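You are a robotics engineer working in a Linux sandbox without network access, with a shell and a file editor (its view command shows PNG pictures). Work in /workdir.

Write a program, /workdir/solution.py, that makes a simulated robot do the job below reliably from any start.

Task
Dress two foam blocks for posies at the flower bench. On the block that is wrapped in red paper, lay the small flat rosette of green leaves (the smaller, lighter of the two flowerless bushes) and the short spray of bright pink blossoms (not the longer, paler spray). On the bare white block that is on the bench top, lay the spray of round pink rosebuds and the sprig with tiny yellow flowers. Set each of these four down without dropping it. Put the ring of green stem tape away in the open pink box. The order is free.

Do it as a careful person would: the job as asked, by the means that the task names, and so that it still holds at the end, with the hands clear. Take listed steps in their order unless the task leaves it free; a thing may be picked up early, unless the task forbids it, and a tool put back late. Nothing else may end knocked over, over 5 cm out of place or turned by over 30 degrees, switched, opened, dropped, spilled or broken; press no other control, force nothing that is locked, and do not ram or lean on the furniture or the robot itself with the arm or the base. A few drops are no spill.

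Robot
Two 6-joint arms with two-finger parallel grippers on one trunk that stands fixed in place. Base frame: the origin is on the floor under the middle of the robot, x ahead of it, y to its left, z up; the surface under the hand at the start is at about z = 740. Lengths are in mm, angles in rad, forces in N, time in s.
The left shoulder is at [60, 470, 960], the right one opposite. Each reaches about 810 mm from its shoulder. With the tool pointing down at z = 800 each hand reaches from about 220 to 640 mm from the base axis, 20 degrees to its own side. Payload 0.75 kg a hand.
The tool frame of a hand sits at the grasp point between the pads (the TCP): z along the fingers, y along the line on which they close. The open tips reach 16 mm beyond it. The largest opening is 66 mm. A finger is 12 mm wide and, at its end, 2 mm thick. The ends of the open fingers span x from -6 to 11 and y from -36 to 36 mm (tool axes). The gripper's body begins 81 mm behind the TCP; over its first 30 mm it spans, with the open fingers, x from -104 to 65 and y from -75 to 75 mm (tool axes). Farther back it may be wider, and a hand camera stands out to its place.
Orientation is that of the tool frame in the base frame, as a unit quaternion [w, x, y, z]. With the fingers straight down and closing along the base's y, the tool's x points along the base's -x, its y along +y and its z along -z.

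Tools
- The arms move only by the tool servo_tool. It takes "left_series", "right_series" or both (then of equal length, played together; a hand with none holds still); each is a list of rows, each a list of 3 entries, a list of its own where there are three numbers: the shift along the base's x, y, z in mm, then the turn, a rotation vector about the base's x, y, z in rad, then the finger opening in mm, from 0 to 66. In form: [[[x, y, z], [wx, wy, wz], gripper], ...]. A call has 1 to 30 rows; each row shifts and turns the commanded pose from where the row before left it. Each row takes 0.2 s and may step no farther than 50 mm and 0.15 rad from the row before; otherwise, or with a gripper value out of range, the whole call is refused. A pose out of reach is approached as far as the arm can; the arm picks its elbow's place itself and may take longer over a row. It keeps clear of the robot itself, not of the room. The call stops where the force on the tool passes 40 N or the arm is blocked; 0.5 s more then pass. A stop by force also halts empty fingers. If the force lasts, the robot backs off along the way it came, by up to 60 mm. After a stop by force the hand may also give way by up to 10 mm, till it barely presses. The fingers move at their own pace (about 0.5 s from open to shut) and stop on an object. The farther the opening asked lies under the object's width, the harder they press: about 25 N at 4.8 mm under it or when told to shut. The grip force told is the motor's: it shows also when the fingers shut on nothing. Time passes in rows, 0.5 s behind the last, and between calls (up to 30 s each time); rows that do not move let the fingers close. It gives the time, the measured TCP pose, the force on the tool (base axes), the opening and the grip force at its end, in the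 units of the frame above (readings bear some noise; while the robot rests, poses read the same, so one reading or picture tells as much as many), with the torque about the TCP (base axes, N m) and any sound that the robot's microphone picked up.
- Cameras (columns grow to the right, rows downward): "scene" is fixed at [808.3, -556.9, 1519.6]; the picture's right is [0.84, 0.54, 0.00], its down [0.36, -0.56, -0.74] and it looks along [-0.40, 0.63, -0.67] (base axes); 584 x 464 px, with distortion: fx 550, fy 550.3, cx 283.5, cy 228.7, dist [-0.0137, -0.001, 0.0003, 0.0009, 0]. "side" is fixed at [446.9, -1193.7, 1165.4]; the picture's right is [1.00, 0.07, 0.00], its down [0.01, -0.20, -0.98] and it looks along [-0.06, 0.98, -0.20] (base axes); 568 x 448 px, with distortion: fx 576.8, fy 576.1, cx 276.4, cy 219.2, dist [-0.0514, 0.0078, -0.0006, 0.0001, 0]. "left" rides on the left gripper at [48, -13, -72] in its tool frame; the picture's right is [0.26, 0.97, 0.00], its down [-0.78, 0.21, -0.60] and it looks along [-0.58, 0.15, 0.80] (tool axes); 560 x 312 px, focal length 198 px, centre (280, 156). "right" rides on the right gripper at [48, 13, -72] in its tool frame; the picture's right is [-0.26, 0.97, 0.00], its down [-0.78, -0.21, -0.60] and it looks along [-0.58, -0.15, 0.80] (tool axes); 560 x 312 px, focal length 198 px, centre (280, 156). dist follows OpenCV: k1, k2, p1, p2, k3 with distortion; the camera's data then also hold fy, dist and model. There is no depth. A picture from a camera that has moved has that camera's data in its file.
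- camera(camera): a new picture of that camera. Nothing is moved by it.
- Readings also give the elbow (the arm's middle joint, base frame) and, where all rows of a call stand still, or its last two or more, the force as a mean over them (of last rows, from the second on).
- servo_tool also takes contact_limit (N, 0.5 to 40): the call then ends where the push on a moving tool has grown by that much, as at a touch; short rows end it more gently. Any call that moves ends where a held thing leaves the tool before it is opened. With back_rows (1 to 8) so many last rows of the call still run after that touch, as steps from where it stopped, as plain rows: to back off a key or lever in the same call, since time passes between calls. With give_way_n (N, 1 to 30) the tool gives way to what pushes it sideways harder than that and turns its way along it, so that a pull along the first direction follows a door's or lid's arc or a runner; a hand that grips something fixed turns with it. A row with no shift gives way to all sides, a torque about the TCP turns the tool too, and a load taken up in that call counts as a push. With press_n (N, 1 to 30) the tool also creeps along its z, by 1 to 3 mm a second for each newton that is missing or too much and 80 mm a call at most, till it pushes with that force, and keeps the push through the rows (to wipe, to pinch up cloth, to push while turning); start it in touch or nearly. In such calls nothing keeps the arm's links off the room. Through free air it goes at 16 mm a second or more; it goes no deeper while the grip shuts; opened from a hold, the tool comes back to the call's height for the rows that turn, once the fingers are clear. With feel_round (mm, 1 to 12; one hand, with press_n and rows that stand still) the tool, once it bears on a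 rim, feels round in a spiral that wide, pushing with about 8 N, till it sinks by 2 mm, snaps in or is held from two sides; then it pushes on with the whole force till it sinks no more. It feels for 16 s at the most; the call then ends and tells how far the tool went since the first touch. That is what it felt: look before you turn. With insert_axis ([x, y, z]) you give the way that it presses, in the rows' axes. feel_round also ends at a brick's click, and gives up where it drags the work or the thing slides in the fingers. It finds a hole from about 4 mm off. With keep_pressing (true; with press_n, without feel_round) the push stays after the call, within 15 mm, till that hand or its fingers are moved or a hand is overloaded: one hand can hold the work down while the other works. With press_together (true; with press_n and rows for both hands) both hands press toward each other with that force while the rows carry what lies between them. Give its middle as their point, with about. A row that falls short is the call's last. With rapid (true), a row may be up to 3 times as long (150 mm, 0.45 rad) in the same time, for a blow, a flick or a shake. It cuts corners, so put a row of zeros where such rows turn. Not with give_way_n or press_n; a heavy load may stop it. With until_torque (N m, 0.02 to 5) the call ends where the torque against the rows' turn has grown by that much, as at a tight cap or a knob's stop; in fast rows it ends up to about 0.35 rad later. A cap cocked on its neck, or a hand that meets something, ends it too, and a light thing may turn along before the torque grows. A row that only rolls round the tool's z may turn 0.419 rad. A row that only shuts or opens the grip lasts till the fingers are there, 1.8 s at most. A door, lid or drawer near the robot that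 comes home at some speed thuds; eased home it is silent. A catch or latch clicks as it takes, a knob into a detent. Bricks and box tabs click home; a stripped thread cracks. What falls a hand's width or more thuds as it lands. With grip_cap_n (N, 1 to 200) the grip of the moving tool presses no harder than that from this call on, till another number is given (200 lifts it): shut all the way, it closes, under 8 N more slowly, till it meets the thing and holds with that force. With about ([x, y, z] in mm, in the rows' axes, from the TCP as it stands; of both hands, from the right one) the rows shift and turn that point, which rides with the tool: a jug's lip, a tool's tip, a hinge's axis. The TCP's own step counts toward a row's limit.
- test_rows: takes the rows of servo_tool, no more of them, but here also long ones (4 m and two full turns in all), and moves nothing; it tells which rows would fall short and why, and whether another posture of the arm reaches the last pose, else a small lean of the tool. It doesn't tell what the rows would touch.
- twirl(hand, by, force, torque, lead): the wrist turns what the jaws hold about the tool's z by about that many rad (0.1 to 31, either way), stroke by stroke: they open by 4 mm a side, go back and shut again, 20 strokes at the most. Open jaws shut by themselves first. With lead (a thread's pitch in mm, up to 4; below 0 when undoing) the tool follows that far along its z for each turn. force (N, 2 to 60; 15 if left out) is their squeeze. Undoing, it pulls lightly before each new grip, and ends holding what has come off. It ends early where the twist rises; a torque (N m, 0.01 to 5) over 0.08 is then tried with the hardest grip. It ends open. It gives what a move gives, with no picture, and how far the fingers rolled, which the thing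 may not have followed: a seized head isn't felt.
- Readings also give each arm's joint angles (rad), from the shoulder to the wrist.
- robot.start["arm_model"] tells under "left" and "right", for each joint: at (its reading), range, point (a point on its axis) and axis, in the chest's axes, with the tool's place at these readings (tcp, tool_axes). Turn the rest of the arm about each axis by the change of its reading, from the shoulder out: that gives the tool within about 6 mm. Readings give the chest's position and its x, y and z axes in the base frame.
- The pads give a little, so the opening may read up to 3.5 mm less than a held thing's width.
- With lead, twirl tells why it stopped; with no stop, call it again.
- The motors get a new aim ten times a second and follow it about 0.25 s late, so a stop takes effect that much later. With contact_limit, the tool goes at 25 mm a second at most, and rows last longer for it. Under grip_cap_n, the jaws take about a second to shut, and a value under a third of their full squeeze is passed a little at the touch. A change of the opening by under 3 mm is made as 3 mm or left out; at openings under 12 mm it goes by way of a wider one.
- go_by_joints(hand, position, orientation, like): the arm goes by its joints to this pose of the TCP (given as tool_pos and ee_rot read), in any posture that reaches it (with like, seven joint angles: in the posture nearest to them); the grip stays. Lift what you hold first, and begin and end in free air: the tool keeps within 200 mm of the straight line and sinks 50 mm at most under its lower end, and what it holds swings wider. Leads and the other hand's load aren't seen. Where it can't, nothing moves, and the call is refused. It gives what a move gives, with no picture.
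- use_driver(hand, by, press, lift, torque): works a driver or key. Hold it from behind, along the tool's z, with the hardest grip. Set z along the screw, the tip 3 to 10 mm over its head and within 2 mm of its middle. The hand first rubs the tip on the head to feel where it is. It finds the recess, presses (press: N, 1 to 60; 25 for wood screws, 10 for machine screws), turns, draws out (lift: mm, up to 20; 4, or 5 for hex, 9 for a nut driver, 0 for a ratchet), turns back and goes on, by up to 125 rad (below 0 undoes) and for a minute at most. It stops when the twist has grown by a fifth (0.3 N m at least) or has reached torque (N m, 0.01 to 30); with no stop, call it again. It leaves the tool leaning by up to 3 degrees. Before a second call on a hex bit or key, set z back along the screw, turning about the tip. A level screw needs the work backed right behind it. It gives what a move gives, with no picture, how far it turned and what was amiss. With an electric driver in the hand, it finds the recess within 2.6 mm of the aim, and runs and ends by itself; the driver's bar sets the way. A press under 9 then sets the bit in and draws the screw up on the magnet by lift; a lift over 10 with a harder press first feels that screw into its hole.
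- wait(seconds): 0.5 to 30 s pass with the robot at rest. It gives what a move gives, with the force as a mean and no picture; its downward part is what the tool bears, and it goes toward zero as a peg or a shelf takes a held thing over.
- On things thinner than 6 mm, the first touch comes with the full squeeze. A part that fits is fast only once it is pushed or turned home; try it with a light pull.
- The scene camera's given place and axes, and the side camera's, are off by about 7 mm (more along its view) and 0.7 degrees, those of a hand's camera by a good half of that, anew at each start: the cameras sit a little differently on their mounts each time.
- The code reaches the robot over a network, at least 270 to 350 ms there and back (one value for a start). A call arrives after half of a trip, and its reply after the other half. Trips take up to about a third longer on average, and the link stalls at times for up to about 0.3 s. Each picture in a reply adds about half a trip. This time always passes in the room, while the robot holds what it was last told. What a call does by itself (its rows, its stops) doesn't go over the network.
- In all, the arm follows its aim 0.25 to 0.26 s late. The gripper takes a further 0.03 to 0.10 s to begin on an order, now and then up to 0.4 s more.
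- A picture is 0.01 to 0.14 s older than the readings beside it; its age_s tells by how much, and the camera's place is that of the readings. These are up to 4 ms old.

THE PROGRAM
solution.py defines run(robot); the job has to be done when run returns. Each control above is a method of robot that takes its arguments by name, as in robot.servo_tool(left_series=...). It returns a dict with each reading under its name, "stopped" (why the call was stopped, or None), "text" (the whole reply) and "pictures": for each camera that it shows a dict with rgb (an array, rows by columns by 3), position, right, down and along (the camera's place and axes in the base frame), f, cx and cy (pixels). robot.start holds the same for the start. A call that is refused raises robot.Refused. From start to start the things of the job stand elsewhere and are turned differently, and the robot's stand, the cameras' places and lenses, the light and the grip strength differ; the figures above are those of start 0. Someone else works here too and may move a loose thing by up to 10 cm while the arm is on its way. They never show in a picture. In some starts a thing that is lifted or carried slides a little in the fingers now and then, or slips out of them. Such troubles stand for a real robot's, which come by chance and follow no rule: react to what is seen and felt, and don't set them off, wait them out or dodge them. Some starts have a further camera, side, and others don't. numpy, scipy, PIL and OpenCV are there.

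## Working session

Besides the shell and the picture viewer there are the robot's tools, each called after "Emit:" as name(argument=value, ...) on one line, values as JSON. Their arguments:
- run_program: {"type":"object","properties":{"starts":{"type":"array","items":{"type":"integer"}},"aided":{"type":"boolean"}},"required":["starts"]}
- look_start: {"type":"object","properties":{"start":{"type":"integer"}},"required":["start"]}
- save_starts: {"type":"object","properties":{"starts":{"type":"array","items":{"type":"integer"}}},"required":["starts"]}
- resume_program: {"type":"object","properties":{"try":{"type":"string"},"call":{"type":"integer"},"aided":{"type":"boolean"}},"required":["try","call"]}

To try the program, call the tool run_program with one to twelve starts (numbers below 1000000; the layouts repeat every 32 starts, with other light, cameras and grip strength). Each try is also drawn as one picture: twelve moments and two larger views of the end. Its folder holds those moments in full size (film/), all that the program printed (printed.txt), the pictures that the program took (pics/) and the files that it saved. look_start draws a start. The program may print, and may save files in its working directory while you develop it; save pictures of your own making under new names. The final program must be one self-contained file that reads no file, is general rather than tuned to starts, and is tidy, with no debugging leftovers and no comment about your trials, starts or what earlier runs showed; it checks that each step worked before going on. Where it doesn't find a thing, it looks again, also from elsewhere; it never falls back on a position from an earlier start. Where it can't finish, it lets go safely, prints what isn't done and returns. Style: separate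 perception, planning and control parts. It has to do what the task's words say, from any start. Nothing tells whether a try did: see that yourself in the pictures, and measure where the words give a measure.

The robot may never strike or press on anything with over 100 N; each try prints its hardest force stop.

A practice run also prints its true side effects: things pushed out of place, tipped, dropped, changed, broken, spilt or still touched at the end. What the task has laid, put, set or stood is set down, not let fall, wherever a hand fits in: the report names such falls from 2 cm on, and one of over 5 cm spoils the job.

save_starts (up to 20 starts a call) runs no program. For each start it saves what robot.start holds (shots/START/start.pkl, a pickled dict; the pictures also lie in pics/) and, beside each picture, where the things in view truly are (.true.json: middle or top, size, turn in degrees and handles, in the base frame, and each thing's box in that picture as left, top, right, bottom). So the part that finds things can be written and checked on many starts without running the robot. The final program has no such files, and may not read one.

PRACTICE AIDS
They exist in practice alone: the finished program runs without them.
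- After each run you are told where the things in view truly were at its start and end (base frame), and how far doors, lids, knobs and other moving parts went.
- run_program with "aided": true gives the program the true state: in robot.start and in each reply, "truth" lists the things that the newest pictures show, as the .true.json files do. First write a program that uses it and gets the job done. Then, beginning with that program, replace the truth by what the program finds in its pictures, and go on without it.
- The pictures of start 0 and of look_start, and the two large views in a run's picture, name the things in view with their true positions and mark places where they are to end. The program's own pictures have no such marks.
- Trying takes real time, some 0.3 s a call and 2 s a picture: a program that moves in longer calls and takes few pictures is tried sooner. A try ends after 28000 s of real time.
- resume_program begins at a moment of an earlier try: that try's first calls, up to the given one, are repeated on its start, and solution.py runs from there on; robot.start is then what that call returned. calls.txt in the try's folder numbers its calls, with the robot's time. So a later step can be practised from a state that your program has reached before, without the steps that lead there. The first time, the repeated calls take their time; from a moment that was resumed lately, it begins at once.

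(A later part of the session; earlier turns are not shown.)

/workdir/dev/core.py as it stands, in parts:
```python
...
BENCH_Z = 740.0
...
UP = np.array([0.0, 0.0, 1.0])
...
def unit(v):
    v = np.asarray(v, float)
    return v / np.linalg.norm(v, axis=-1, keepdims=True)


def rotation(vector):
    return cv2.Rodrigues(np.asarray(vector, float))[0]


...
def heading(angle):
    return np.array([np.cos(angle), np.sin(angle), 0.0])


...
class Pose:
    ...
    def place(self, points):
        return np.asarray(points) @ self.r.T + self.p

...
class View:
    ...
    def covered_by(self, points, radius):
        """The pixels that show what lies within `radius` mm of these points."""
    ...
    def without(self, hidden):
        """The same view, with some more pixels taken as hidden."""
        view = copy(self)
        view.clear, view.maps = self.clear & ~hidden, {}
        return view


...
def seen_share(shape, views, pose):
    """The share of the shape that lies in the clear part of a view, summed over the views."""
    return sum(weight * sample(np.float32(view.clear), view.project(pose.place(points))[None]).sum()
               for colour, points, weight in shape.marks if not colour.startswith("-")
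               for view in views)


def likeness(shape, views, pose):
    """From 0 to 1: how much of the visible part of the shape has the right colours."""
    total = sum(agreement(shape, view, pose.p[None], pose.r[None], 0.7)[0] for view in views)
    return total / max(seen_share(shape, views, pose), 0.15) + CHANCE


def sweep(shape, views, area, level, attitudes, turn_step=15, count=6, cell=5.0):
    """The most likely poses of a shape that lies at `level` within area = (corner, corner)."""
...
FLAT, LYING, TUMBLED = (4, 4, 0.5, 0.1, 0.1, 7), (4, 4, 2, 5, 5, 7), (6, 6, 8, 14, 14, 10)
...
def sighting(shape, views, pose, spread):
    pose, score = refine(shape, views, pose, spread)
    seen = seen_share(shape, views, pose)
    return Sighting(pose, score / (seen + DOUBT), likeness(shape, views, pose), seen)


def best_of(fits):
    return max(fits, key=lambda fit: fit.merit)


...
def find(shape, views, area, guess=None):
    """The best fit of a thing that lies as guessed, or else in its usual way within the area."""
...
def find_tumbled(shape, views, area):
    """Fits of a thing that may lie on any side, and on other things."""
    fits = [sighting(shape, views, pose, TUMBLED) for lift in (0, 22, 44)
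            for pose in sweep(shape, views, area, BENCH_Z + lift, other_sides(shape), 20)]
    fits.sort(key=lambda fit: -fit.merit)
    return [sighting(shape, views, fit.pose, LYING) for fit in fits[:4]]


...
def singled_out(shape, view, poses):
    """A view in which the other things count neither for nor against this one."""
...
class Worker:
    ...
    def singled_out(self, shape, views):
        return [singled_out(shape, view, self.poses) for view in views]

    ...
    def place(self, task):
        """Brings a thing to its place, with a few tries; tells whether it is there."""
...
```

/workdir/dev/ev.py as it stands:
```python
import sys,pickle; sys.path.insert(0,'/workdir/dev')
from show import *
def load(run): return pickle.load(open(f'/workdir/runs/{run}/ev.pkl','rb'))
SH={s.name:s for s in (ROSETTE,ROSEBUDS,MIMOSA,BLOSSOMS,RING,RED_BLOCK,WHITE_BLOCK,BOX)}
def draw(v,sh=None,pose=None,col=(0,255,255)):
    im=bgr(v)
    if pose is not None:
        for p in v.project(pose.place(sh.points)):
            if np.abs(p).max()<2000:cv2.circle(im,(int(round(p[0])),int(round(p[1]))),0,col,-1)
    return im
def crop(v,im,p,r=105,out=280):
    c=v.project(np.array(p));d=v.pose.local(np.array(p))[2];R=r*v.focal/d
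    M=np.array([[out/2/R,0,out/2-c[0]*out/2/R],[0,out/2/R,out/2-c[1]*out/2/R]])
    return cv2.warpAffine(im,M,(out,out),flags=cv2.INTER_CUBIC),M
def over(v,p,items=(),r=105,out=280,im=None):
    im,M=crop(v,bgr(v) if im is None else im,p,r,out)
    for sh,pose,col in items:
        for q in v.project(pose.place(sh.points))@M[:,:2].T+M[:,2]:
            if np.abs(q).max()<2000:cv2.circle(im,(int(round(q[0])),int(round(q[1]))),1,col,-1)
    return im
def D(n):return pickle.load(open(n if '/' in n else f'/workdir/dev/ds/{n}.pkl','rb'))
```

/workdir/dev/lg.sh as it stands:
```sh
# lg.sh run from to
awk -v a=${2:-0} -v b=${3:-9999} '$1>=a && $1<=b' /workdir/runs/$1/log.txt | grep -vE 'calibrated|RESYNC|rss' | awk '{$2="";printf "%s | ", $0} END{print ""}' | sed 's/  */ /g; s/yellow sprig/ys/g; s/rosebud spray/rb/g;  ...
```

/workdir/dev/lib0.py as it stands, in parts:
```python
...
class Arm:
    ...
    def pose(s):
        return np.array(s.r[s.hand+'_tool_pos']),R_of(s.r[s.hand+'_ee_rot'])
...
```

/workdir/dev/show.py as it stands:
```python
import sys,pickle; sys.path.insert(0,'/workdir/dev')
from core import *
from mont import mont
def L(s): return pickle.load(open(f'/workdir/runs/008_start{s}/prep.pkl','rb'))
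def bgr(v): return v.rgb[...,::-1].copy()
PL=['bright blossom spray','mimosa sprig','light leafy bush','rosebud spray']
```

```bash
cd /workdir; for s in 27; do echo == $s; sh dev/lg.sh 017_start$s 55; done
```

```text
== 27
63 let go gap7.9 390,-266,763,83,165 plan -4,-2,15 y117 | 64 ~ tape 390,-266,763,83,165 -> 390,-264,750,83,180 | 70 PLACED tr True est -5,-5,0 y-11 t0 true 4,3,-38 t180 | 74 PLACED tr True est -5,-5,1 y-7 t0 true 4,3,-38 t180 | 87 id red block 6 L0.94 seen2.8 at 376,173,740 y133 t0 true 383,175,761,134,0 | 87 id white block 6 L0.85 seen2.8 at 422,399,740 y2 t0 true 429,405,763,3,0 | 87 id bs 6 L0.72 seen2.5 at 730,361,740 y1 t4 true 735,370,766,-90,9 | 87 id lr 6 L0.99 seen2.9 at 274,381,741 y86 t3 true 277,383,766,-90,2 | 87 id ys 6 L0.90 seen2.1 at 579,156,741 y-1 t11 true 590,168,759,-91,33 | 87 id rb 6 L0.77 seen3.0 at 394,609,741 y29 t4 true 392,617,756,42,26 | 91 grasp bs hold-47,8,50 c0.4 lean18 slack0.22 side-32 | 102 squeeze gap13.3 | 103 ~ blossom 735,370,766,-90,9 -> 728,372,776,-90,7 | 104 DROP at 425,136,896 | 105 ~ blossom 454,177,868,-31,3 -> 485,88,789,57,126 | 106 swing off 77,19,-8 | 106 LOST bright bs | 107 ! check_hold the bs slipped | 107 ! lay the bs slipped | 111 id bs 2 None true 485,88,789,57,126 | 116 SHORT left hand out of reach, approached as far as the arm can: row 16 (row 16: the arm is stretched; short by 5.0 mm and 0.122 rad) | 118 id bs 5 L0.63 seen4.9 at 462,103,801 y112 t121 true 485,88,789,57,126 | 122 id bs 2 L0.66 seen1.9 at 461,104,800 y113 t118 true 485,88,789,57,126 | 128 id bs 5 L0.66 seen4.9 at 463,105,802 y108 t120 true 485,88,789,57,126 | 128 grasp bs hold-9,37,18 c3.6 lean6 slack0.35 side41 | 137 ~ blossom 485,88,789,57,126 -> 487,87,788,66,130 | 138 squeeze gap15.1 | 139 ~ blossom 487,87,788,66,130 ->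 480,92,803,69,132 | 148 let go gap10.3 414,213,830,156,131 plan 11,-22,105 y61 | 149 ~ blossom 414,213,830,156,131 -> 414,215,826,148,132 | 155 id bs 2 L0.59 seen2.0 at 384,202,842 y178 t127 true 414,215,826,148,132 | 161 id bs 5 L0.56 seen5.0 at 384,202,842 y178 t127 true 414,215,826,148,132 | 161 PLACED bs True est 16,-25,102 y45 t127 true 7,-50,65 t132 | 165 grasp lr hold15,47,27 c0.1 lean6 slack0.29 side-49 | 175 squeeze gap47.2 | 176 ~ leaf 278,382,766,-88,2 -> 269,384,800,-89,1 | 177 DROP at 338,123,939 | 178 ~ leaf 362,173,933,5,5 -> 312,174,806,-3,2 | 179 swing off -2,3,53 | 179 LOST light leafy bush | 180 ! check_hold the lr slipped | 180 ! lay the lr slipped | 189 grasp lr hold15,47,27 c0.0 lean0 slack0.69 side47 | 199 squeeze gap45.0 | 200 ~ leaf 313,174,806,-1,2 -> 309,180,831,-1,4 | 211 ~ blossom 414,215,826,148,132 -> 413,214,822,147,131 | 211 let go gap44.8 365,165,829,4,20 plan 8,21,48 y48 | 212 ~ leaf 365,165,829,4,20 -> 359,177,827,3,22 | 212 ~ blossom 413,214,822,147,131 -> 415,221,826,152,132 | 218 PLACED lr True est 15,9,62 y47 t22 true 17,17,66 t22 | 222 grasp ys hold10,55,33 c0.3 lean12 slack0.18 side-51 | 232 squeeze gap13.0 | 233 ~ yellow 590,167,760,-90,33 -> 584,169,774,-89,32 | 240 let go gap9.2 447,422,802,-119,24 plan 15,20,40 y-36 | 247 PLACED ys True est 15,17,41 y-33 t8 true 19,15,39 t23 | 251 grasp rb hold-48,-51,20 c0.8 lean0 slack0.38 side65 | 262 squeeze gap36.4 | 263 ~ rosebud 394,617,756,39,26 -> 388,615,786,38,27 | 264 DROP at 447,459,896 | 265 ~ rosebud 405,519,895,90,28 -> 399,527,766,-180,157 | 266 swing off -33,80,11 | 266 LOST rb | 267 ! check_hold the rb slipped | 267 ! lay the rb slipped | 271 id rb 2 None true 400,527,766,-180,157 | 277 id rb 5 L0.55 seen5.0 at 385,504,777 y99 t112 true 400,527,766,-180,157 | 277 grasp rb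 hold-36,-6,24 c3.1 lean0 slack0.44 side-34 | 287 ~ rosebud 401,531,766,-176,161 -> 401,533,766,180,162 | 288 ~ rosebud 401,533,766,180,162 -> 400,533,766,172,161 | 289 squeeze gap26.1 | 290 ~ rosebud 399,533,766,171,162 -> 392,523,766,-165,158 | 290 ~ white 429,404,763,3,0 -> 429,401,763,3,0 | 290 ~ yellow 447,420,802,-117,23 -> 448,417,802,-117,23 | 290 STOP  3 (left hand): the held thing left the tool; the commanded pose is now the | 291 ~ rosebud 392,523,766,-165,158 -> 391,520,766,-164,158 | 296 ~ white 429,401,763,3,0 -> 431,401,760,3,0 | 296 ~ yellow 448,417,802,-117,23 -> 449,418,796,-117,24 | 297 ~ white 431,401,760,3,0 -> 431,402,757,3,0 | 297 ~ yellow 449,418,796,-117,24 -> 450,420,788,-118,25 | 297 let go gap1.3 425,406,811,154,138 plan -20,-2,84 y63 | 298 ~ rosebud 425,406,811,154,138 -> 440,416,818,161,143 | 298 ~ white 431,402,757,3,0 -> 442,414,759,2,0 | 298 ~ yellow 450,420,788,-118,25 -> 462,433,792,-118,24 | 299 ~ rosebud 440,416,818,161,143 -> 445,411,836,153,141 | 299 ~ white 442,414,759,2,0 -> 442,414,763,2,0 | 299 ~ yellow 462,433,792,-118,24 -> 462,433,801,-118,24 | 304 id rb 2 L0.64 seen0.9 at 454,464,779 y40 t13 true 445,411,837,153,141 | 310 id rb 5 L0.64 seen2.2 at 456,438,851 y-99 t124 true 445,411,837,153,141 | 314 id rb 2 L0.64 seen0.9 at 455,441,853 y-99 t127 true 445,411,837,153,141 | 320 id rb 5 L0.66 seen2.1 at 453,441,852 y-106 t128 true 445,411,837,153,141 | 320 moved? white block True n5 L0.42>0.75 seen3.45 d17 | 324 PLACED rb True est 19,30,111 y-108 t128 true 3,-3,74 t141 | 328 id rb 2 L0.70 seen0.8 at 454,438,851 y-104 t124 true 445,411,837,153,141 | 329 TIME UP | 
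```

```bash
cd /workdir; for s in 28; do echo == $s; sh dev/lg.sh 017_start$s 55; done
```

```text
== 28
57 id red block 6 L0.90 seen2.3 at 311,80,739 y-85 t0 true 324,81,761,-84,0 | 57 id white block 6 L0.84 seen3.3 at 419,244,740 y8 t0 true 432,249,763,-172,0 | 57 id bs 6 L0.72 seen3.0 at 723,262,740 y1 t4 true 735,269,766,-90,9 | 57 id lr 6 L0.97 seen2.9 at 270,284,741 y88 t3 true 277,283,766,-90,2 | 57 id ys 6 L0.88 seen2.4 at 575,59,739 y0 t8 true 590,68,759,-91,33 | 57 id rb 6 L0.83 seen2.8 at 330,439,740 y151 t1 true 342,437,756,164,26 | 61 grasp bs hold-47,8,50 c0.9 lean24 slack0.18 side24 | 62 STOP  9 (left hand): the force on the tool passed its limit at 40 N (the readings | 72 ~ blossom 735,269,766,-90,9 -> 737,264,766,-99,9 | 73 squeeze gap12.9 | 74 ~ blossom 737,264,766,-99,9 -> 730,266,774,-100,12 | 81 let go gap8.3 339,92,810,114,14 plan -5,16,38 y-60 | 82 ~ red 324,80,760,-84,0 -> 319,81,761,-84,0 | 82 ~ blossom 339,92,810,114,14 -> 336,100,813,114,14 | 83 ~ blossom 336,100,813,114,14 -> 335,94,807,114,9 | 88 PLACED bs True est -13,9,38 y-72 t3 true -11,17,46 t9 | 92 grasp lr hold15,47,27 c0.1 lean6 slack0.30 side50 | 102 squeeze gap45.8 | 103 ~ leaf 277,283,766,-90,2 -> 270,289,798,-90,2 | 104 DROP at 226,285,825 | 105 ~ leaf 286,272,822,-84,3 -> 284,282,766,-82,2 | 106 swing off -28,270,-51 | 106 LOST light leafy bush | 107 ! check_hold the lr slipped | 107 ! lay the lr slipped | 111 grasp lr hold15,47,27 c0.0 lean6 slack0.31 side51 | 121 squeeze gap45.6 | 122 ~ leaf 284,282,766,-81,2 -> 277,287,795,-82,2 | 133 let go gap45.5 289,61,805,2,3 plan 16,-39,39 y-96 | 135 ~ leaf 289,61,807,2,2 -> 289,64,807,6,2 | 140 PLACED lr True est 13,-39,41 y-92 t2 true 14,-32,46 t2 | 143 STOP stopped in row 9 (left hand): the force on the tool passed its limit at 40 N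 (the readings | 144 STOP stopped in row 5 (left hand): the force on the tool passed its limit at 40 N (the readings | 145 STOP stopped in row 6 (left hand): the force on the tool passed its limit at 40 N (the readings | 146 STOP stopped in row 7 (left hand): the force on the tool passed its limit at 40 N (the readings | 146 swing off 7,9,-46 | 146 grasp ys hold10,55,33 c1.0 lean25 slack0.15 side40 | 156 squeeze gap13.3 | 157 ~ yellow 590,69,760,-93,34 -> 581,73,771,-93,37 | 158 DROP at 510,264,871 | 159 ~ white 433,248,763,-172,0 -> 430,248,763,-173,0 | 159 ~ yellow 493,225,859,-115,28 -> 503,229,783,-58,69 | 160 swing off 42,-43,-20 | 160 LOST mimosa sprig | 161 ! check_hold the ys slipped | 161 ! lay the ys slipped | 166 id ys 2 None true 503,229,783,-59,69 | 172 id ys 5 L0.55 seen5.0 at 475,214,769 y-14 t50 true 503,229,783,-59,69 | 172 grasp ys hold53,8,27 c3.7 lean0 slack0.32 side-58 | 176 moved? ys True n1 L0.34>0.44 seen0.53 d3 | 178 ! take the ys has moved | 182 id ys 2 L0.56 seen2.0 at 475,214,771 y-14 t52 true 503,229,783,-59,69 | 188 id ys 5 L0.54 seen5.0 at 475,214,771 y-14 t50 true 503,229,783,-59,69 | 188 grasp ys hold53,8,27 c3.7 lean0 slack0.32 side-57 | 192 moved? ys True n1 L0.36>0.36 seen0.53 d0 | 194 ! take the ys has moved | 198 id ys 2 L0.52 seen2.0 at 474,213,773 y-14 t51 true 503,229,783,-59,69 | 204 id ys 5 L0.55 seen5.0 at 474,214,772 y-15 t51 true 503,229,783,-59,69 | 204 grasp ys hold53,8,27 c3.7 lean0 slack0.32 side-57 | 208 moved? ys True n1 L0.37>0.40 seen0.54 d1 | 210 ! take the ys has moved | 214 id ys 2 L0.56 seen2.0 at 475,214,771 y-14 t51 true 503,229,783,-59,69 | 220 id ys 5 L0.55 seen5.0 at 475,214,770 y-14 t50 true 503,229,783,-59,69 | 220 grasp ys hold53,8,27 c3.7 lean0 slack0.32 side57 | 224 moved? ys True n1 L0.35>0.46 seen0.94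 d4 | 226 ! take the ys has moved | 230 id ys 2 L0.52 seen2.0 at 474,214,770 y-14 t50 true 503,229,783,-59,69 | 236 id ys 5 L0.56 seen5.0 at 474,214,771 y-14 t51 true 503,229,783,-59,69 | 236 grasp ys hold53,8,27 c3.7 lean0 slack0.32 side-57 | 240 moved? ys True n1 L0.38>0.39 seen0.55 d1 | 242 ! take the ys has moved | 246 grasp rb hold4,24,12 c0.6 lean0 slack0.20 side20 | 256 squeeze gap16.0 | 257 ~ rosebud 344,436,758,164,35 -> 337,436,788,166,39 | 258 DROP at 432,291,886 | 259 ~ rosebud 433,279,885,-3,41 -> 424,291,804,-3,19 | 260 swing off -4,11,11 | 260 LOST rb | 261 ! check_hold the rb slipped | 261 ! lay the rb slipped | 265 grasp rb hold-11,-5,34 c3.8 lean0 slack0.62 side1 | 274 ~ rosebud 424,291,804,-3,19 -> 417,295,807,2,25 | 275 squeeze gap26.0 | 276 ~ rosebud 417,296,807,1,25 -> 412,300,832,1,22 | 282 STOP stopped in row 3 (left hand): the held thing left the tool; the commanded pose is now the | 283 let go gap5.7 418,238,801,177,45 plan -23,8,46 y144 | 284 ~ rosebud 418,238,801,177,45 -> 419,237,802,172,35 | 284 ~ yellow 503,229,783,-59,69 -> 502,226,781,-65,63 | 290 PLACED rb True est -10,-8,43 y151 t17 true 11,10,39 t35 | 294 PLACED rb True est -10,-9,42 y151 t19 true 11,10,39 t35 | 298 id ys 2 None true 502,226,781,-65,63 | 304 id ys 5 None true 502,226,781,-65,63 | 315 TIME UP | 
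```

```bash
cd /workdir; cat > /tmp/a.py <<'E'
import sys,pickle,glob,numpy as np
sys.path.insert(0,'/workdir/dev')
for f in sorted(glob.glob('runs/01[67]*/calls.pkl')):
    C=pickle.load(open(f,'rb'))
    for n,k,r,T in C:
        if r['stopped'] and 'force' in r['stopped'][:70]:
            h='left' if 'left_series' in k else 'right'
            print(f.split('/')[1],n,np.round(r[h+'_tool_pos']),np.round(r[h+'_joint angles'],2),np.round(r[h+'_wrist_force']),np.round(r[h+'_elbow']))
C=pickle.load(open('runs/017_start28/calls.pkl','rb'))
print([r['text'] for n,k,r,T in C if n==62][0][:900])
for n,k,r,T in C:
    if n in(62,143,144):print(n,[np.round(x[0]).tolist() for x in k['left_series']])
E
python3 /tmp/a.py
```

```text
017_start26 147 [ 672.  272. 1012.] [ 0.32  0.93  0.    0.29 -0.01  1.48 -1.81] [-14.   5.  -6.] [ 323.  384. 1091.]
017_start28 62 [660. 256. 885.] [ 0.36  0.95  0.    0.67 -0.06  1.23  0.21] [21. -9.  3.] [ 320.  372. 1087.]
017_start28 143 [550.  86. 890.] [ 0.67  0.96  0.    0.6  -0.03  1.37 -0.08] [-24.  19.  -4.] [ 279.  295. 1082.]
017_start28 144 [548.  87. 878.] [ 0.68  0.97  0.    0.62 -0.03  1.35  0.1 ] [-24.  19.  -4.] [ 279.  294. 1081.]
017_start28 145 [546.  87. 870.] [ 0.68  0.96  0.    0.66 -0.04  1.32  0.32] [-10.   9.   0.] [ 278.  294. 1082.]
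017_start28 146 [544.  83. 874.] [ 0.69  0.94  0.    0.7  -0.04  1.28  0.57] [-26.  21.  -3.] [ 275.  294. 1089.]
017_start29 177 [554.  91. 885.] [ 0.67  0.98  0.    0.58 -0.04  1.38 -0.12] [-15.  10.  -3.] [ 282.  295. 1077.]
t: 156.5
left_tool_pos: [660.4, 255.6, 884.7]
left_ee_rot: [0.153, 0.078, 0.985, -0.015]
left_wrist_force: [21.2, -8.7, 3.3]
left_moment: [0.21, 0.33, 0.0]
left_finger_gap: 65.9
left_finger_force: 0.0
left_joint angles: [0.361, 0.946, 0.0, 0.667, -0.059, 1.227, 0.213]
left_elbow: [320.0, 372.1, 1087.1]
right_tool_pos: [326.2, -440.2, 1027.2]
right_ee_rot: [-0.014, -0.023, 1.0, -0.007]
right_wrist_force: [-3.7, -0.8, -3.1]
right_moment: [0.14, -0.18, 0.01]
right_finger_gap: 65.9
right_finger_force: 0.1
right_joint angles: [0.12, -0.274, 0.0, 1.972, -0.012, 1.473, 0.077]
right_elbow: [35.9, -472.9, 1265.0]
left joints allow a turn about the tool's z of: [3.142, -2.793]
chest position: [-0.2, 0.0, 960.1]
chest axes: [[1.0, 0.0, 0.0], [0.0, 1.0, 0.0], [0.0, 0.0, 1.0]]
stops so far: 1, the hardest at 40 N
stopped in row 9 (left hand): the force on the tool passed its limit at 40 N (the readin
62 [[1.0, 0.0, -2.0], [1.0, 0.0, -2.0], [1.0, 0.0, -2.0], [0.0, 0.0, -2.0], [0.0, 0.0, -2.0], [0.0, 0.0, -2.0], [0.0, 0.0, -2.0], [0.0, 0.0, -2.0], [0.0, 0.0, -2.0], [0.0, 0.0, -2.0], [0.0, 0.0, -2.0], [0.0, 0.0, -2.0], [0.0, 0.0, -2.0], [-0.0, 0.0, -2.0], [-0.0, 0.0, -2.0], [-0.0, 0.0, -2.0], [-0.0, 0.0, -2.0], [-0.0, 0.0, -2.0], [-0.0, 0.0, -2.0], [-0.0, 0.0, -2.0], [-0.0, 0.0, -2.0], [-0.0, 0.0, -2.0], [-0.0, 0.0, -2.0], [-1.0, 0.0, -2.0], [-1.0, 0.0, -2.0], [-1.0, 0.0, -2.0], [-1.0, 0.0, -2.0], [-1.0, 0.0, -2.0], [-1.0, 0.0, -2.0], [-1.0, 0.0, -2.0]]
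143 [[-1.0, -2.0, 0.0], [-1.0, -2.0, 0.0], [-1.0, -2.0, 0.0], [-1.0, -1.0, -0.0], [-1.0, -1.0, -0.0], [-1.0, -1.0, -0.0], [-1.0, -1.0, -0.0], [-1.0, -1.0, -0.0], [-1.0, -1.0, -0.0], [-1.0, -1.0, -0.0], [-1.0, -1.0, -0.0], [-1.0, -1.0, -0.0], [-1.0, -1.0, -0.0], [-1.0, -1.0, -0.0], [-1.0, -1.0, -0.0], [-2.0, -1.0, -0.0], [-1.0, -1.0, -0.0], [0, 0, 0]]
144 [[-1.0, -1.0, 2.0], [-1.0, -1.0, 2.0], [-1.0, -1.0, 2.0], [-1.0, -1.0, 2.0], [-1.0, -1.0, 2.0], [-1.0, -1.0, 2.0], [-1.0, -1.0, 2.0], [-1.0, -1.0, 2.0], [-1.0, -1.0, 2.0], [-1.0, -1.0, 2.0], [-1.0, -1.0, 2.0], [-1.0, -1.0, 2.0], [-1.0, -1.0, 2.0], [-1.0, -1.0, 2.0], [-0.0, -0.0, 1.0], [0, 0, 0]]
```

```bash
cd /workdir; cat > /tmp/a.py <<'E'
import sys,pickle,glob,numpy as np
sys.path.insert(0,'/workdir/dev')
from ev import *
C=pickle.load(open('runs/017_start28/calls.pkl','rb'))
print([r['stopped'] for n,k,r,T in C if n==62][0])
g=[]
for f in sorted(glob.glob('runs/01[67]*/calls.pkl')):
    for n,k,r,T in pickle.load(open(f,'rb')):
        h='left' if 'left_series' in k else 'right'
        if k[h+'_series'][-1][2]==0 and r[h+'_finger_gap']<3:g.append((f[14:16],n,r[h+'_finger_gap']))
print(g)
NM={'blossom spray':'bright blossom spray','yellow sprig':'mimosa sprig','leaf rosette':'light leafy bush','rosebud spray':'rosebud spray'}
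for s in range(24,32):
    for e in load(f'017_start{s}'):
        if e[0]=='identify' and len(e[3])>=5 and e[6]['thorough'] and e[2] in NM:
            t=e[5][NM[e[2]]];r=e[4]
            print(s,e[1],e[2][:5],len(e[3]),np.round(t).astype(int),None if r is None else round(float(r.likeness),2),end=' | ')
E
python3 /tmp/a.py
```

```text
stopped in row 9 (left hand): the force on the tool passed its limit at 40 N (the readings are from after the stop); the commanded pose is now the measured one
[('24', 30, 0.0), ('24', 87, 0.1), ('24', 135, 0.0), ('24', 187, 0.1), ('25', 137, 0.0), ('25', 185, 0.0), ('26', 77, 0.0), ('26', 134, 0.0), ('26', 135, 0.0), ('26', 231, 0.0), ('26', 254, 2.9), ('26', 255, 2.3), ('26', 257, 2.3), ('26', 258, 2.3), ('26', 259, 2.3), ('26', 260, 2.3), ('26', 261, 2.3), ('26', 262, 2.3), ('26', 287, 0.0), ('27', 29, 0.0), ('27', 106, 0.0), ('27', 179, 0.4), ('27', 266, 0.0), ('27', 290, 2.9), ('27', 291, 1.4), ('27', 292, 1.4), ('27', 294, 1.4), ('27', 295, 1.4), ('27', 296, 1.4), ('27', 297, 1.3), ('28', 106, 0.0), ('28', 160, 0.0), ('28', 260, 0.0), ('29', 29, 0.0), ('29', 96, 0.0), ('29', 145, 0.0), ('29', 194, 0.8), ('29', 195, 0.8), ('29', 197, 0.8), ('29', 198, 0.8), ('29', 199, 0.8), ('29', 200, 0.8), ('29', 201, 0.8), ('29', 202, 0.8), ('29', 261, 1.5), ('29', 263, 1.7), ('29', 264, 1.7), ('29', 265, 1.7), ('29', 266, 1.7), ('29', 267, 1.7), ('30', 29, 0.0), ('30', 114, 0.0), ('30', 131, 0.0), ('30', 207, 0.4), ('31', 106, 0.0), ('31', 161, 0.0), ('31', 209, 0.3)]
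24 250 roseb 5 [468 258 802  39  38] 0.62 | 24 260 roseb 5 [468 258 802  39  38] 0.6 | 25 197 roseb 5 [ 472  292  816 -165   78] 0.66 | 26 89 bloss 5 [280 102 788 -88 147] None | 26 101 bloss 6 [280 102 788 -88 147] 0.62 | 26 111 bloss 5 [280 102 788 -88 147] 0.53 | 26 125 bloss 5 [280 102 788 -88 147] 0.54 | 26 149 bloss 5 [280 102 788 -88 147] 0.54 | 26 163 bloss 5 [280 102 788 -88 147] 0.53 | 26 177 bloss 5 [280 102 788 -88 147] 0.54 | 26 243 yello 5 [473 132 777 -88  51] 0.72 | 27 118 bloss 5 [485  88 789  57 126] 0.63 | 27 128 bloss 5 [485  88 789  57 126] 0.66 | 27 161 bloss 5 [414 215 826 148 132] 0.56 | 27 277 roseb 5 [ 400  527  766 -180  157] 0.55 | 27 310 roseb 5 [445 411 837 153 141] 0.64 | 27 320 roseb 5 [445 411 837 153 141] 0.66 | 28 172 yello 5 [503 229 783 -59  69] 0.55 | 28 188 yello 5 [503 229 783 -59  69] 0.54 | 28 204 yello 5 [503 229 783 -59  69] 0.55 | 28 220 yello 5 [503 229 783 -59  69] 0.55 | 28 236 yello 5 [503 229 783 -59  69] 0.56 | 28 304 yello 5 [502 226 781 -65  63] None | 29 215 yello 5 [437 111 848 120  86] None | 29 227 yello 6 [437 111 848 120  86] 0.7 | 29 237 yello 5 [437 111 848 120  86] 0.67 | 29 248 yello 5 [437 111 848 120  86] 0.73 | 29 280 yello 5 [398 363 761 160 139] 0.67 | 29 290 yello 5 [398 363 761 160 139] 0.51 | 29 300 yello 5 [398 363 761 160 139] 0.61 | 29 316 yello 5 [398 363 761 160 139] 0.6 | 29 332 yello 5 [398 363 761 160 139] 0.56 | 30 218 roseb 5 [476 402 766  60 157] 0.59 | 30 228 roseb 5 [476 402 766  60 157] 0.63 | 30 271 roseb 5 [ 415  248  819 -142  157] 0.73 | 
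```

```bash
cd /workdir; cat > /tmp/a.py <<'E'
import sys,pickle,glob,numpy as np
sys.path.insert(0,'/workdir/dev')
from ev import *
NM={'blossom spray':'bright blossom spray','yellow sprig':'mimosa sprig','leaf rosette':'light leafy bush','rosebud spray':'rosebud spray'}
rows=[]
for s,n in((26,89),(27,128),(27,277),(28,172)):
    e=[e for e in load(f'017_start{s}') if e[0]=='identify' and e[1]==n][0]
    sh=SH[e[2]];t=e[5][NM[e[2]]]
    rows.append(np.hstack([over(v,t[:3],[(sh,e[4].pose,(0,255,255))] if e[4] and i in(0,2) else [],r=120,out=280) for i,v in enumerate(e[3][:5])]))
    print(e[6]['area'])
cv2.imwrite('view/m0.png',np.vstack(rows))
E
python3 /tmp/a.py
```

```text
(array([ 147.40550239, -180.29477384]), array([547.40550239, 219.70522616]))
(array([ 269.00542551, -110.17617326]), array([669.00542551, 289.82382674]))
(array([216.95816014, 290.09209991]), array([616.95816014, 690.09209991]))
(array([280.08560448,  22.16390262]), array([680.08560448, 422.16390262]))
```

View /workdir/view/m0.png

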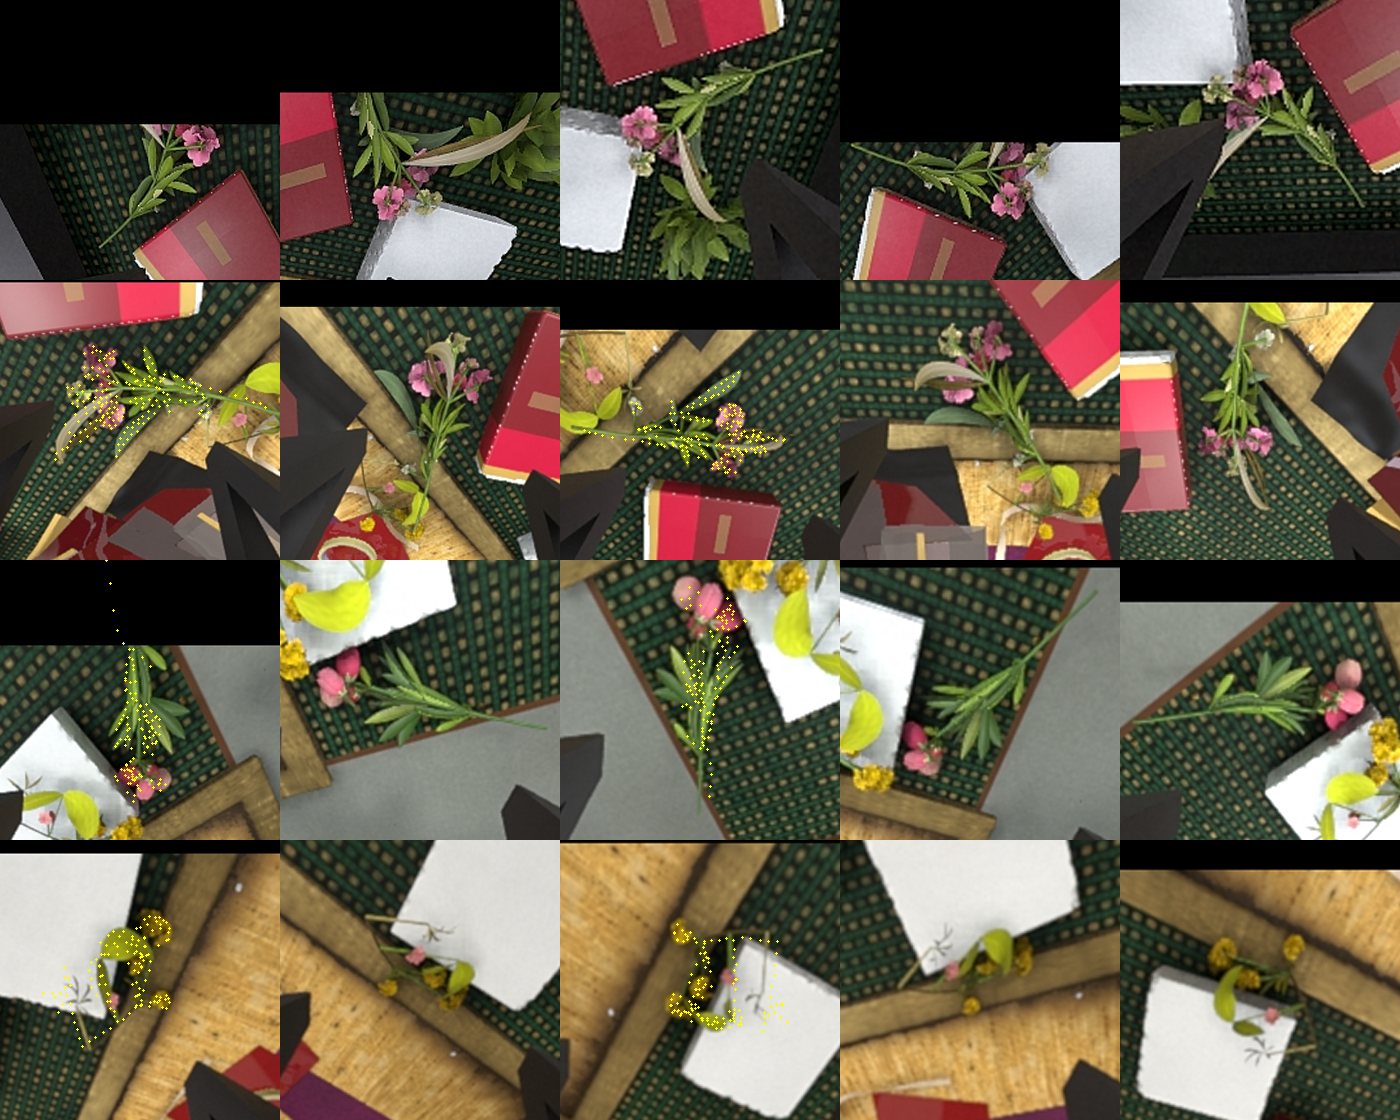

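```bash
cd /workdir; cat > dev/e10.py <<'E'
import sys,pickle,glob,time,numpy as np
sys.path.insert(0,'/workdir/dev')
from ev import *
import core
NM={'blossom spray':'bright blossom spray','yellow sprig':'mimosa sprig','leaf rosette':'light leafy bush','rosebud spray':'rosebud spray'}
CASES=((26,89),(26,101),(26,243),(27,118),(27,277),(28,172),(28,304),(29,215),(29,280),(29,300),(30,218),(25,197),(24,250))
def sides(n):
    steps=np.arange(n)+.5
    ups=[heading(2.4*k)*np.sqrt(1-z*z)+UP*z for k,z in zip(steps,1-steps/n*2)]
    return [rotation(unit(np.cross(up,UP))*np.arccos(up[2])) for up in ups]
def wide(sh,V,area):
    fits=[sighting(sh,V,p,TUMBLED) for lift in (0,22,44) for p in sweep(sh,V,area,BENCH_Z+lift,sides(100),20,count=12)]
    fits.sort(key=lambda f:-f.merit)
    fits=[sighting(sh,V,f.pose,TUMBLED) for f in fits[:8]]
    fits.sort(key=lambda f:-f.merit)
    return [sighting(sh,V,f.pose,LYING) for f in fits[:4]]
def d(f,sh,t):return f'L{f.likeness:.2f} m{f.merit:.2f} s{f.seen:.1f} d{np.linalg.norm((f.pose.place(sh.middle)-t[:3])[:2]):.0f} t{np.degrees(np.arccos(f.pose.r[2,2])):.0f}'
if __name__=='__main__':
  for s,n in CASES[int(sys.argv[1])::2]:
    e=[e for e in load(f'017_start{s}') if e[0]=='identify' and e[1]==n][0]
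    sh=SH[e[2]];t=e[5][NM[e[2]]];P={SH[k]:v for k,v in e[6]['poses'].items()}
    V=[singled_out(sh,v,P) for v in e[3]]
    t0=time.time();a=best_of(find_tumbled(sh,V,e[6]['area']));t1=time.time();b=best_of(wide(sh,V,e[6]['area']));t2=time.time()
    print(s,n,sh.name[:5],f't{t[4]:.0f}','|',d(a,sh,t),f'{t1-t0:.0f}s','|',d(b,sh,t),f'{t2-t1:.0f}s',flush=True)
E
export OMP_NUM_THREADS=1; python3 dev/e10.py 0 > /tmp/o0 & python3 dev/e10.py 1 > /tmp/o1; wait; sort /tmp/o0 /tmp/o1
```

```text
24 250 roseb t38 | L0.62 m0.34 s4.3 d30 t22 2s | L0.62 m0.34 s4.3 d30 t22 4s
25 197 roseb t78 | L0.66 m0.30 s5.0 d18 t55 2s | L0.66 m0.30 s5.0 d18 t55 4s
26 101 bloss t147 | L0.62 m0.36 s3.2 d472 t99 6s | L0.62 m0.36 s3.1 d479 t80 11s
26 243 yello t51 | L0.72 m0.36 s5.0 d9 t42 2s | L0.72 m0.36 s5.0 d9 t42 4s
26 89 bloss t147 | L0.49 m0.22 s5.0 d48 t42 3s | L0.51 m0.23 s4.4 d17 t155 6s
27 118 bloss t126 | L0.63 m0.29 s4.9 d16 t121 4s | L0.63 m0.29 s4.9 d16 t121 6s
27 277 roseb t157 | L0.55 m0.23 s5.0 d26 t112 2s | L0.55 m0.23 s5.0 d25 t113 5s
28 172 yello t69 | L0.55 m0.22 s5.0 d14 t51 2s | L0.55 m0.22 s5.0 d14 t51 3s
28 304 yello t63 | L0.44 m0.15 s4.1 d15 t45 2s | L0.44 m0.15 s4.1 d15 t45 3s
29 215 yello t86 | L0.40 m0.02 s0.2 d53 t143 2s | L0.34 m0.02 s0.1 d59 t102 3s
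29 280 yello t139 | L0.67 m0.33 s4.4 d10 t164 2s | L0.67 m0.33 s4.4 d10 t164 4s
29 300 yello t139 | L0.61 m0.29 s5.0 d9 t165 2s | L0.61 m0.29 s5.0 d9 t165 3s
30 218 roseb t157 | L0.59 m0.27 s3.9 d26 t148 2s | L0.59 m0.27 s3.9 d26 t148 4s
```

```bash
cd /workdir; cat > dev/e11.py <<'E'
from e10 import *
PL={s.name:s for s in PLANTS}
for s,n in CASES[int(sys.argv[1])::2]:
    E=load(f'017_start{s}')
    e=[e for e in E if e[0]=='identify' and e[1]==n][0]
    first=[x for x in E if x[0]=='identify' and x[2] in PL and not x[6]['thorough'] and len(x[3])>=6][:4]
    pts=np.vstack([x[4].pose.place(SH[x[2]].points) for x in first])
    BG=[v.without(v.covered_by(pts,8)) for v in first[0][3]]
    P={SH[k]:v for k,v in e[6]['poses'].items()}
    for sh in PLANTS:
        t=e[5][NM[sh.name]]
        V=[singled_out(sh,v,P) for v in e[3]]
        if sh.name!=e[2]:V=[v.without(v.covered_by(np.vstack([P[sh].place(sh.points)]),12)) for v in V]
        F=[find(sh,V,e[6]['area'])]+find_tumbled(sh,V,e[6]['area'])
        F=[f for f in F if f.seen>0.5]
        if not F:continue
        f=best_of(F)
        print(s,n,'POS' if sh.name==e[2] else 'neg',sh.name[:5],d(f,sh,t),f'bg L{likeness(sh,BG,f.pose):.2f} s{seen_share(sh,BG,f.pose):.1f}',np.round(f.pose.place(sh.middle)).astype(int),flush=True)
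E
export OMP_NUM_THREADS=1; cd dev; python3 e11.py 0 > /tmp/o0 & python3 e11.py 1 > /tmp/o1; wait; sort -k3,3 -k4,4 /tmp/o0 /tmp/o1 | awk '$3=="POS" || substr($5,2)+0>0.38'
```

```text
26 101 POS bloss L0.62 m0.36 s3.2 d472 t99 bg L0.61 s2.4 [731 244 828]
26 89 POS bloss L0.49 m0.22 s5.0 d48 t42 bg L0.01 s2.6 [317  71 800]
27 118 POS bloss L0.63 m0.29 s4.9 d16 t121 bg L0.01 s2.4 [469  90 763]
24 250 POS roseb L0.62 m0.34 s4.3 d30 t22 bg L-0.00 s2.6 [458 230 810]
25 197 POS roseb L0.66 m0.30 s5.0 d18 t55 bg L0.00 s3.2 [478 309 795]
27 277 POS roseb L0.55 m0.23 s5.0 d26 t112 bg L0.01 s1.8 [419 509 776]
30 218 POS roseb L0.59 m0.27 s3.9 d26 t148 bg L0.00 s2.5 [463 380 773]
26 243 POS yello L0.72 m0.36 s5.0 d9 t42 bg L-0.00 s2.2 [465 135 782]
28 172 POS yello L0.55 m0.22 s5.0 d14 t51 bg L-0.00 s3.5 [489 228 783]
28 304 POS yello L0.44 m0.15 s4.1 d15 t45 bg L0.00 s3.5 [487 225 783]
29 280 POS yello L0.67 m0.33 s4.4 d10 t164 bg L-0.00 s3.5 [391 356 757]
29 300 POS yello L0.61 m0.29 s5.0 d9 t165 bg L0.00 s3.5 [392 356 757]
25 197 neg bloss L0.46 m0.18 s1.4 d452 t114 bg L0.37 s1.8 [722 284 841]
27 277 neg bloss L0.44 m0.14 s1.6 d274 t34 bg L0.00 s1.8 [431 495 794]
29 280 neg bloss L0.66 m0.29 s1.1 d29 t171 bg L0.01 s2.8 [375 107 797]
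29 300 neg bloss L0.56 m0.14 s0.6 d83 t32 bg L0.00 s1.5 [435 107 800]
30 218 neg bloss L0.60 m0.29 s1.3 d395 t103 bg L0.30 s1.7 [751 285 837]
24 250 neg leaf  L0.47 m0.12 s1.9 d245 t108 bg L0.01 s3.9 [417 306 790]
25 197 neg leaf  L0.60 m0.19 s1.2 d283 t90 bg L0.00 s3.1 [459 286 829]
26 101 neg leaf  L0.64 m0.22 s2.1 d494 t44 bg L0.64 s1.6 [749 192 812]
26 243 neg leaf  L0.60 m0.20 s2.9 d111 t107 bg L0.00 s2.1 [281  69 788]
26 89 neg leaf  L0.69 m0.28 s4.1 d132 t87 bg L0.00 s2.3 [284  83 777]
27 118 neg leaf  L0.84 m0.33 s2.3 d332 t77 bg L0.02 s2.0 [475 117 769]
27 277 neg leaf  L0.82 m0.31 s1.9 d342 t89 bg L0.09 s1.4 [412 515 788]
28 172 neg leaf  L0.50 m0.15 s1.4 d250 t31 bg L0.19 s2.0 [310 313 834]
28 304 neg leaf  L0.52 m0.14 s1.2 d312 t35 bg L0.18 s2.7 [279 376 796]
29 215 neg leaf  L0.54 m0.15 s0.7 d19 t109 bg L0.01 s1.4 [408  86 845]
29 280 neg leaf  L0.71 m0.28 s1.2 d26 t94 bg L0.01 s1.9 [422 124 824]
29 300 neg leaf  L0.71 m0.22 s1.0 d37 t33 bg L0.02 s1.9 [453 124 804]
30 218 neg leaf  L0.78 m0.31 s3.5 d358 t129 bg L0.03 s2.3 [478 394 776]
26 101 neg roseb L0.48 m0.15 s2.4 d445 t153 bg L0.40 s2.0 [750 215 827]
26 243 neg roseb L0.70 m0.24 s1.3 d334 t80 bg L0.00 s1.5 [470 152 821]
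26 89 neg roseb L0.50 m0.20 s2.4 d444 t32 bg L0.08 s1.7 [287  46 804]
27 118 neg roseb L0.80 m0.30 s1.5 d506 t56 bg L-0.00 s1.9 [470 117 775]
29 215 neg roseb L0.57 m0.12 s0.5 d431 t92 bg L0.02 s2.3 [383  95 802]
29 280 neg roseb L0.84 m0.35 s0.9 d427 t140 bg L0.02 s1.4 [428 101 829]
29 300 neg roseb L0.56 m0.18 s0.5 d391 t132 bg L0.15 s2.5 [403 135 813]
```

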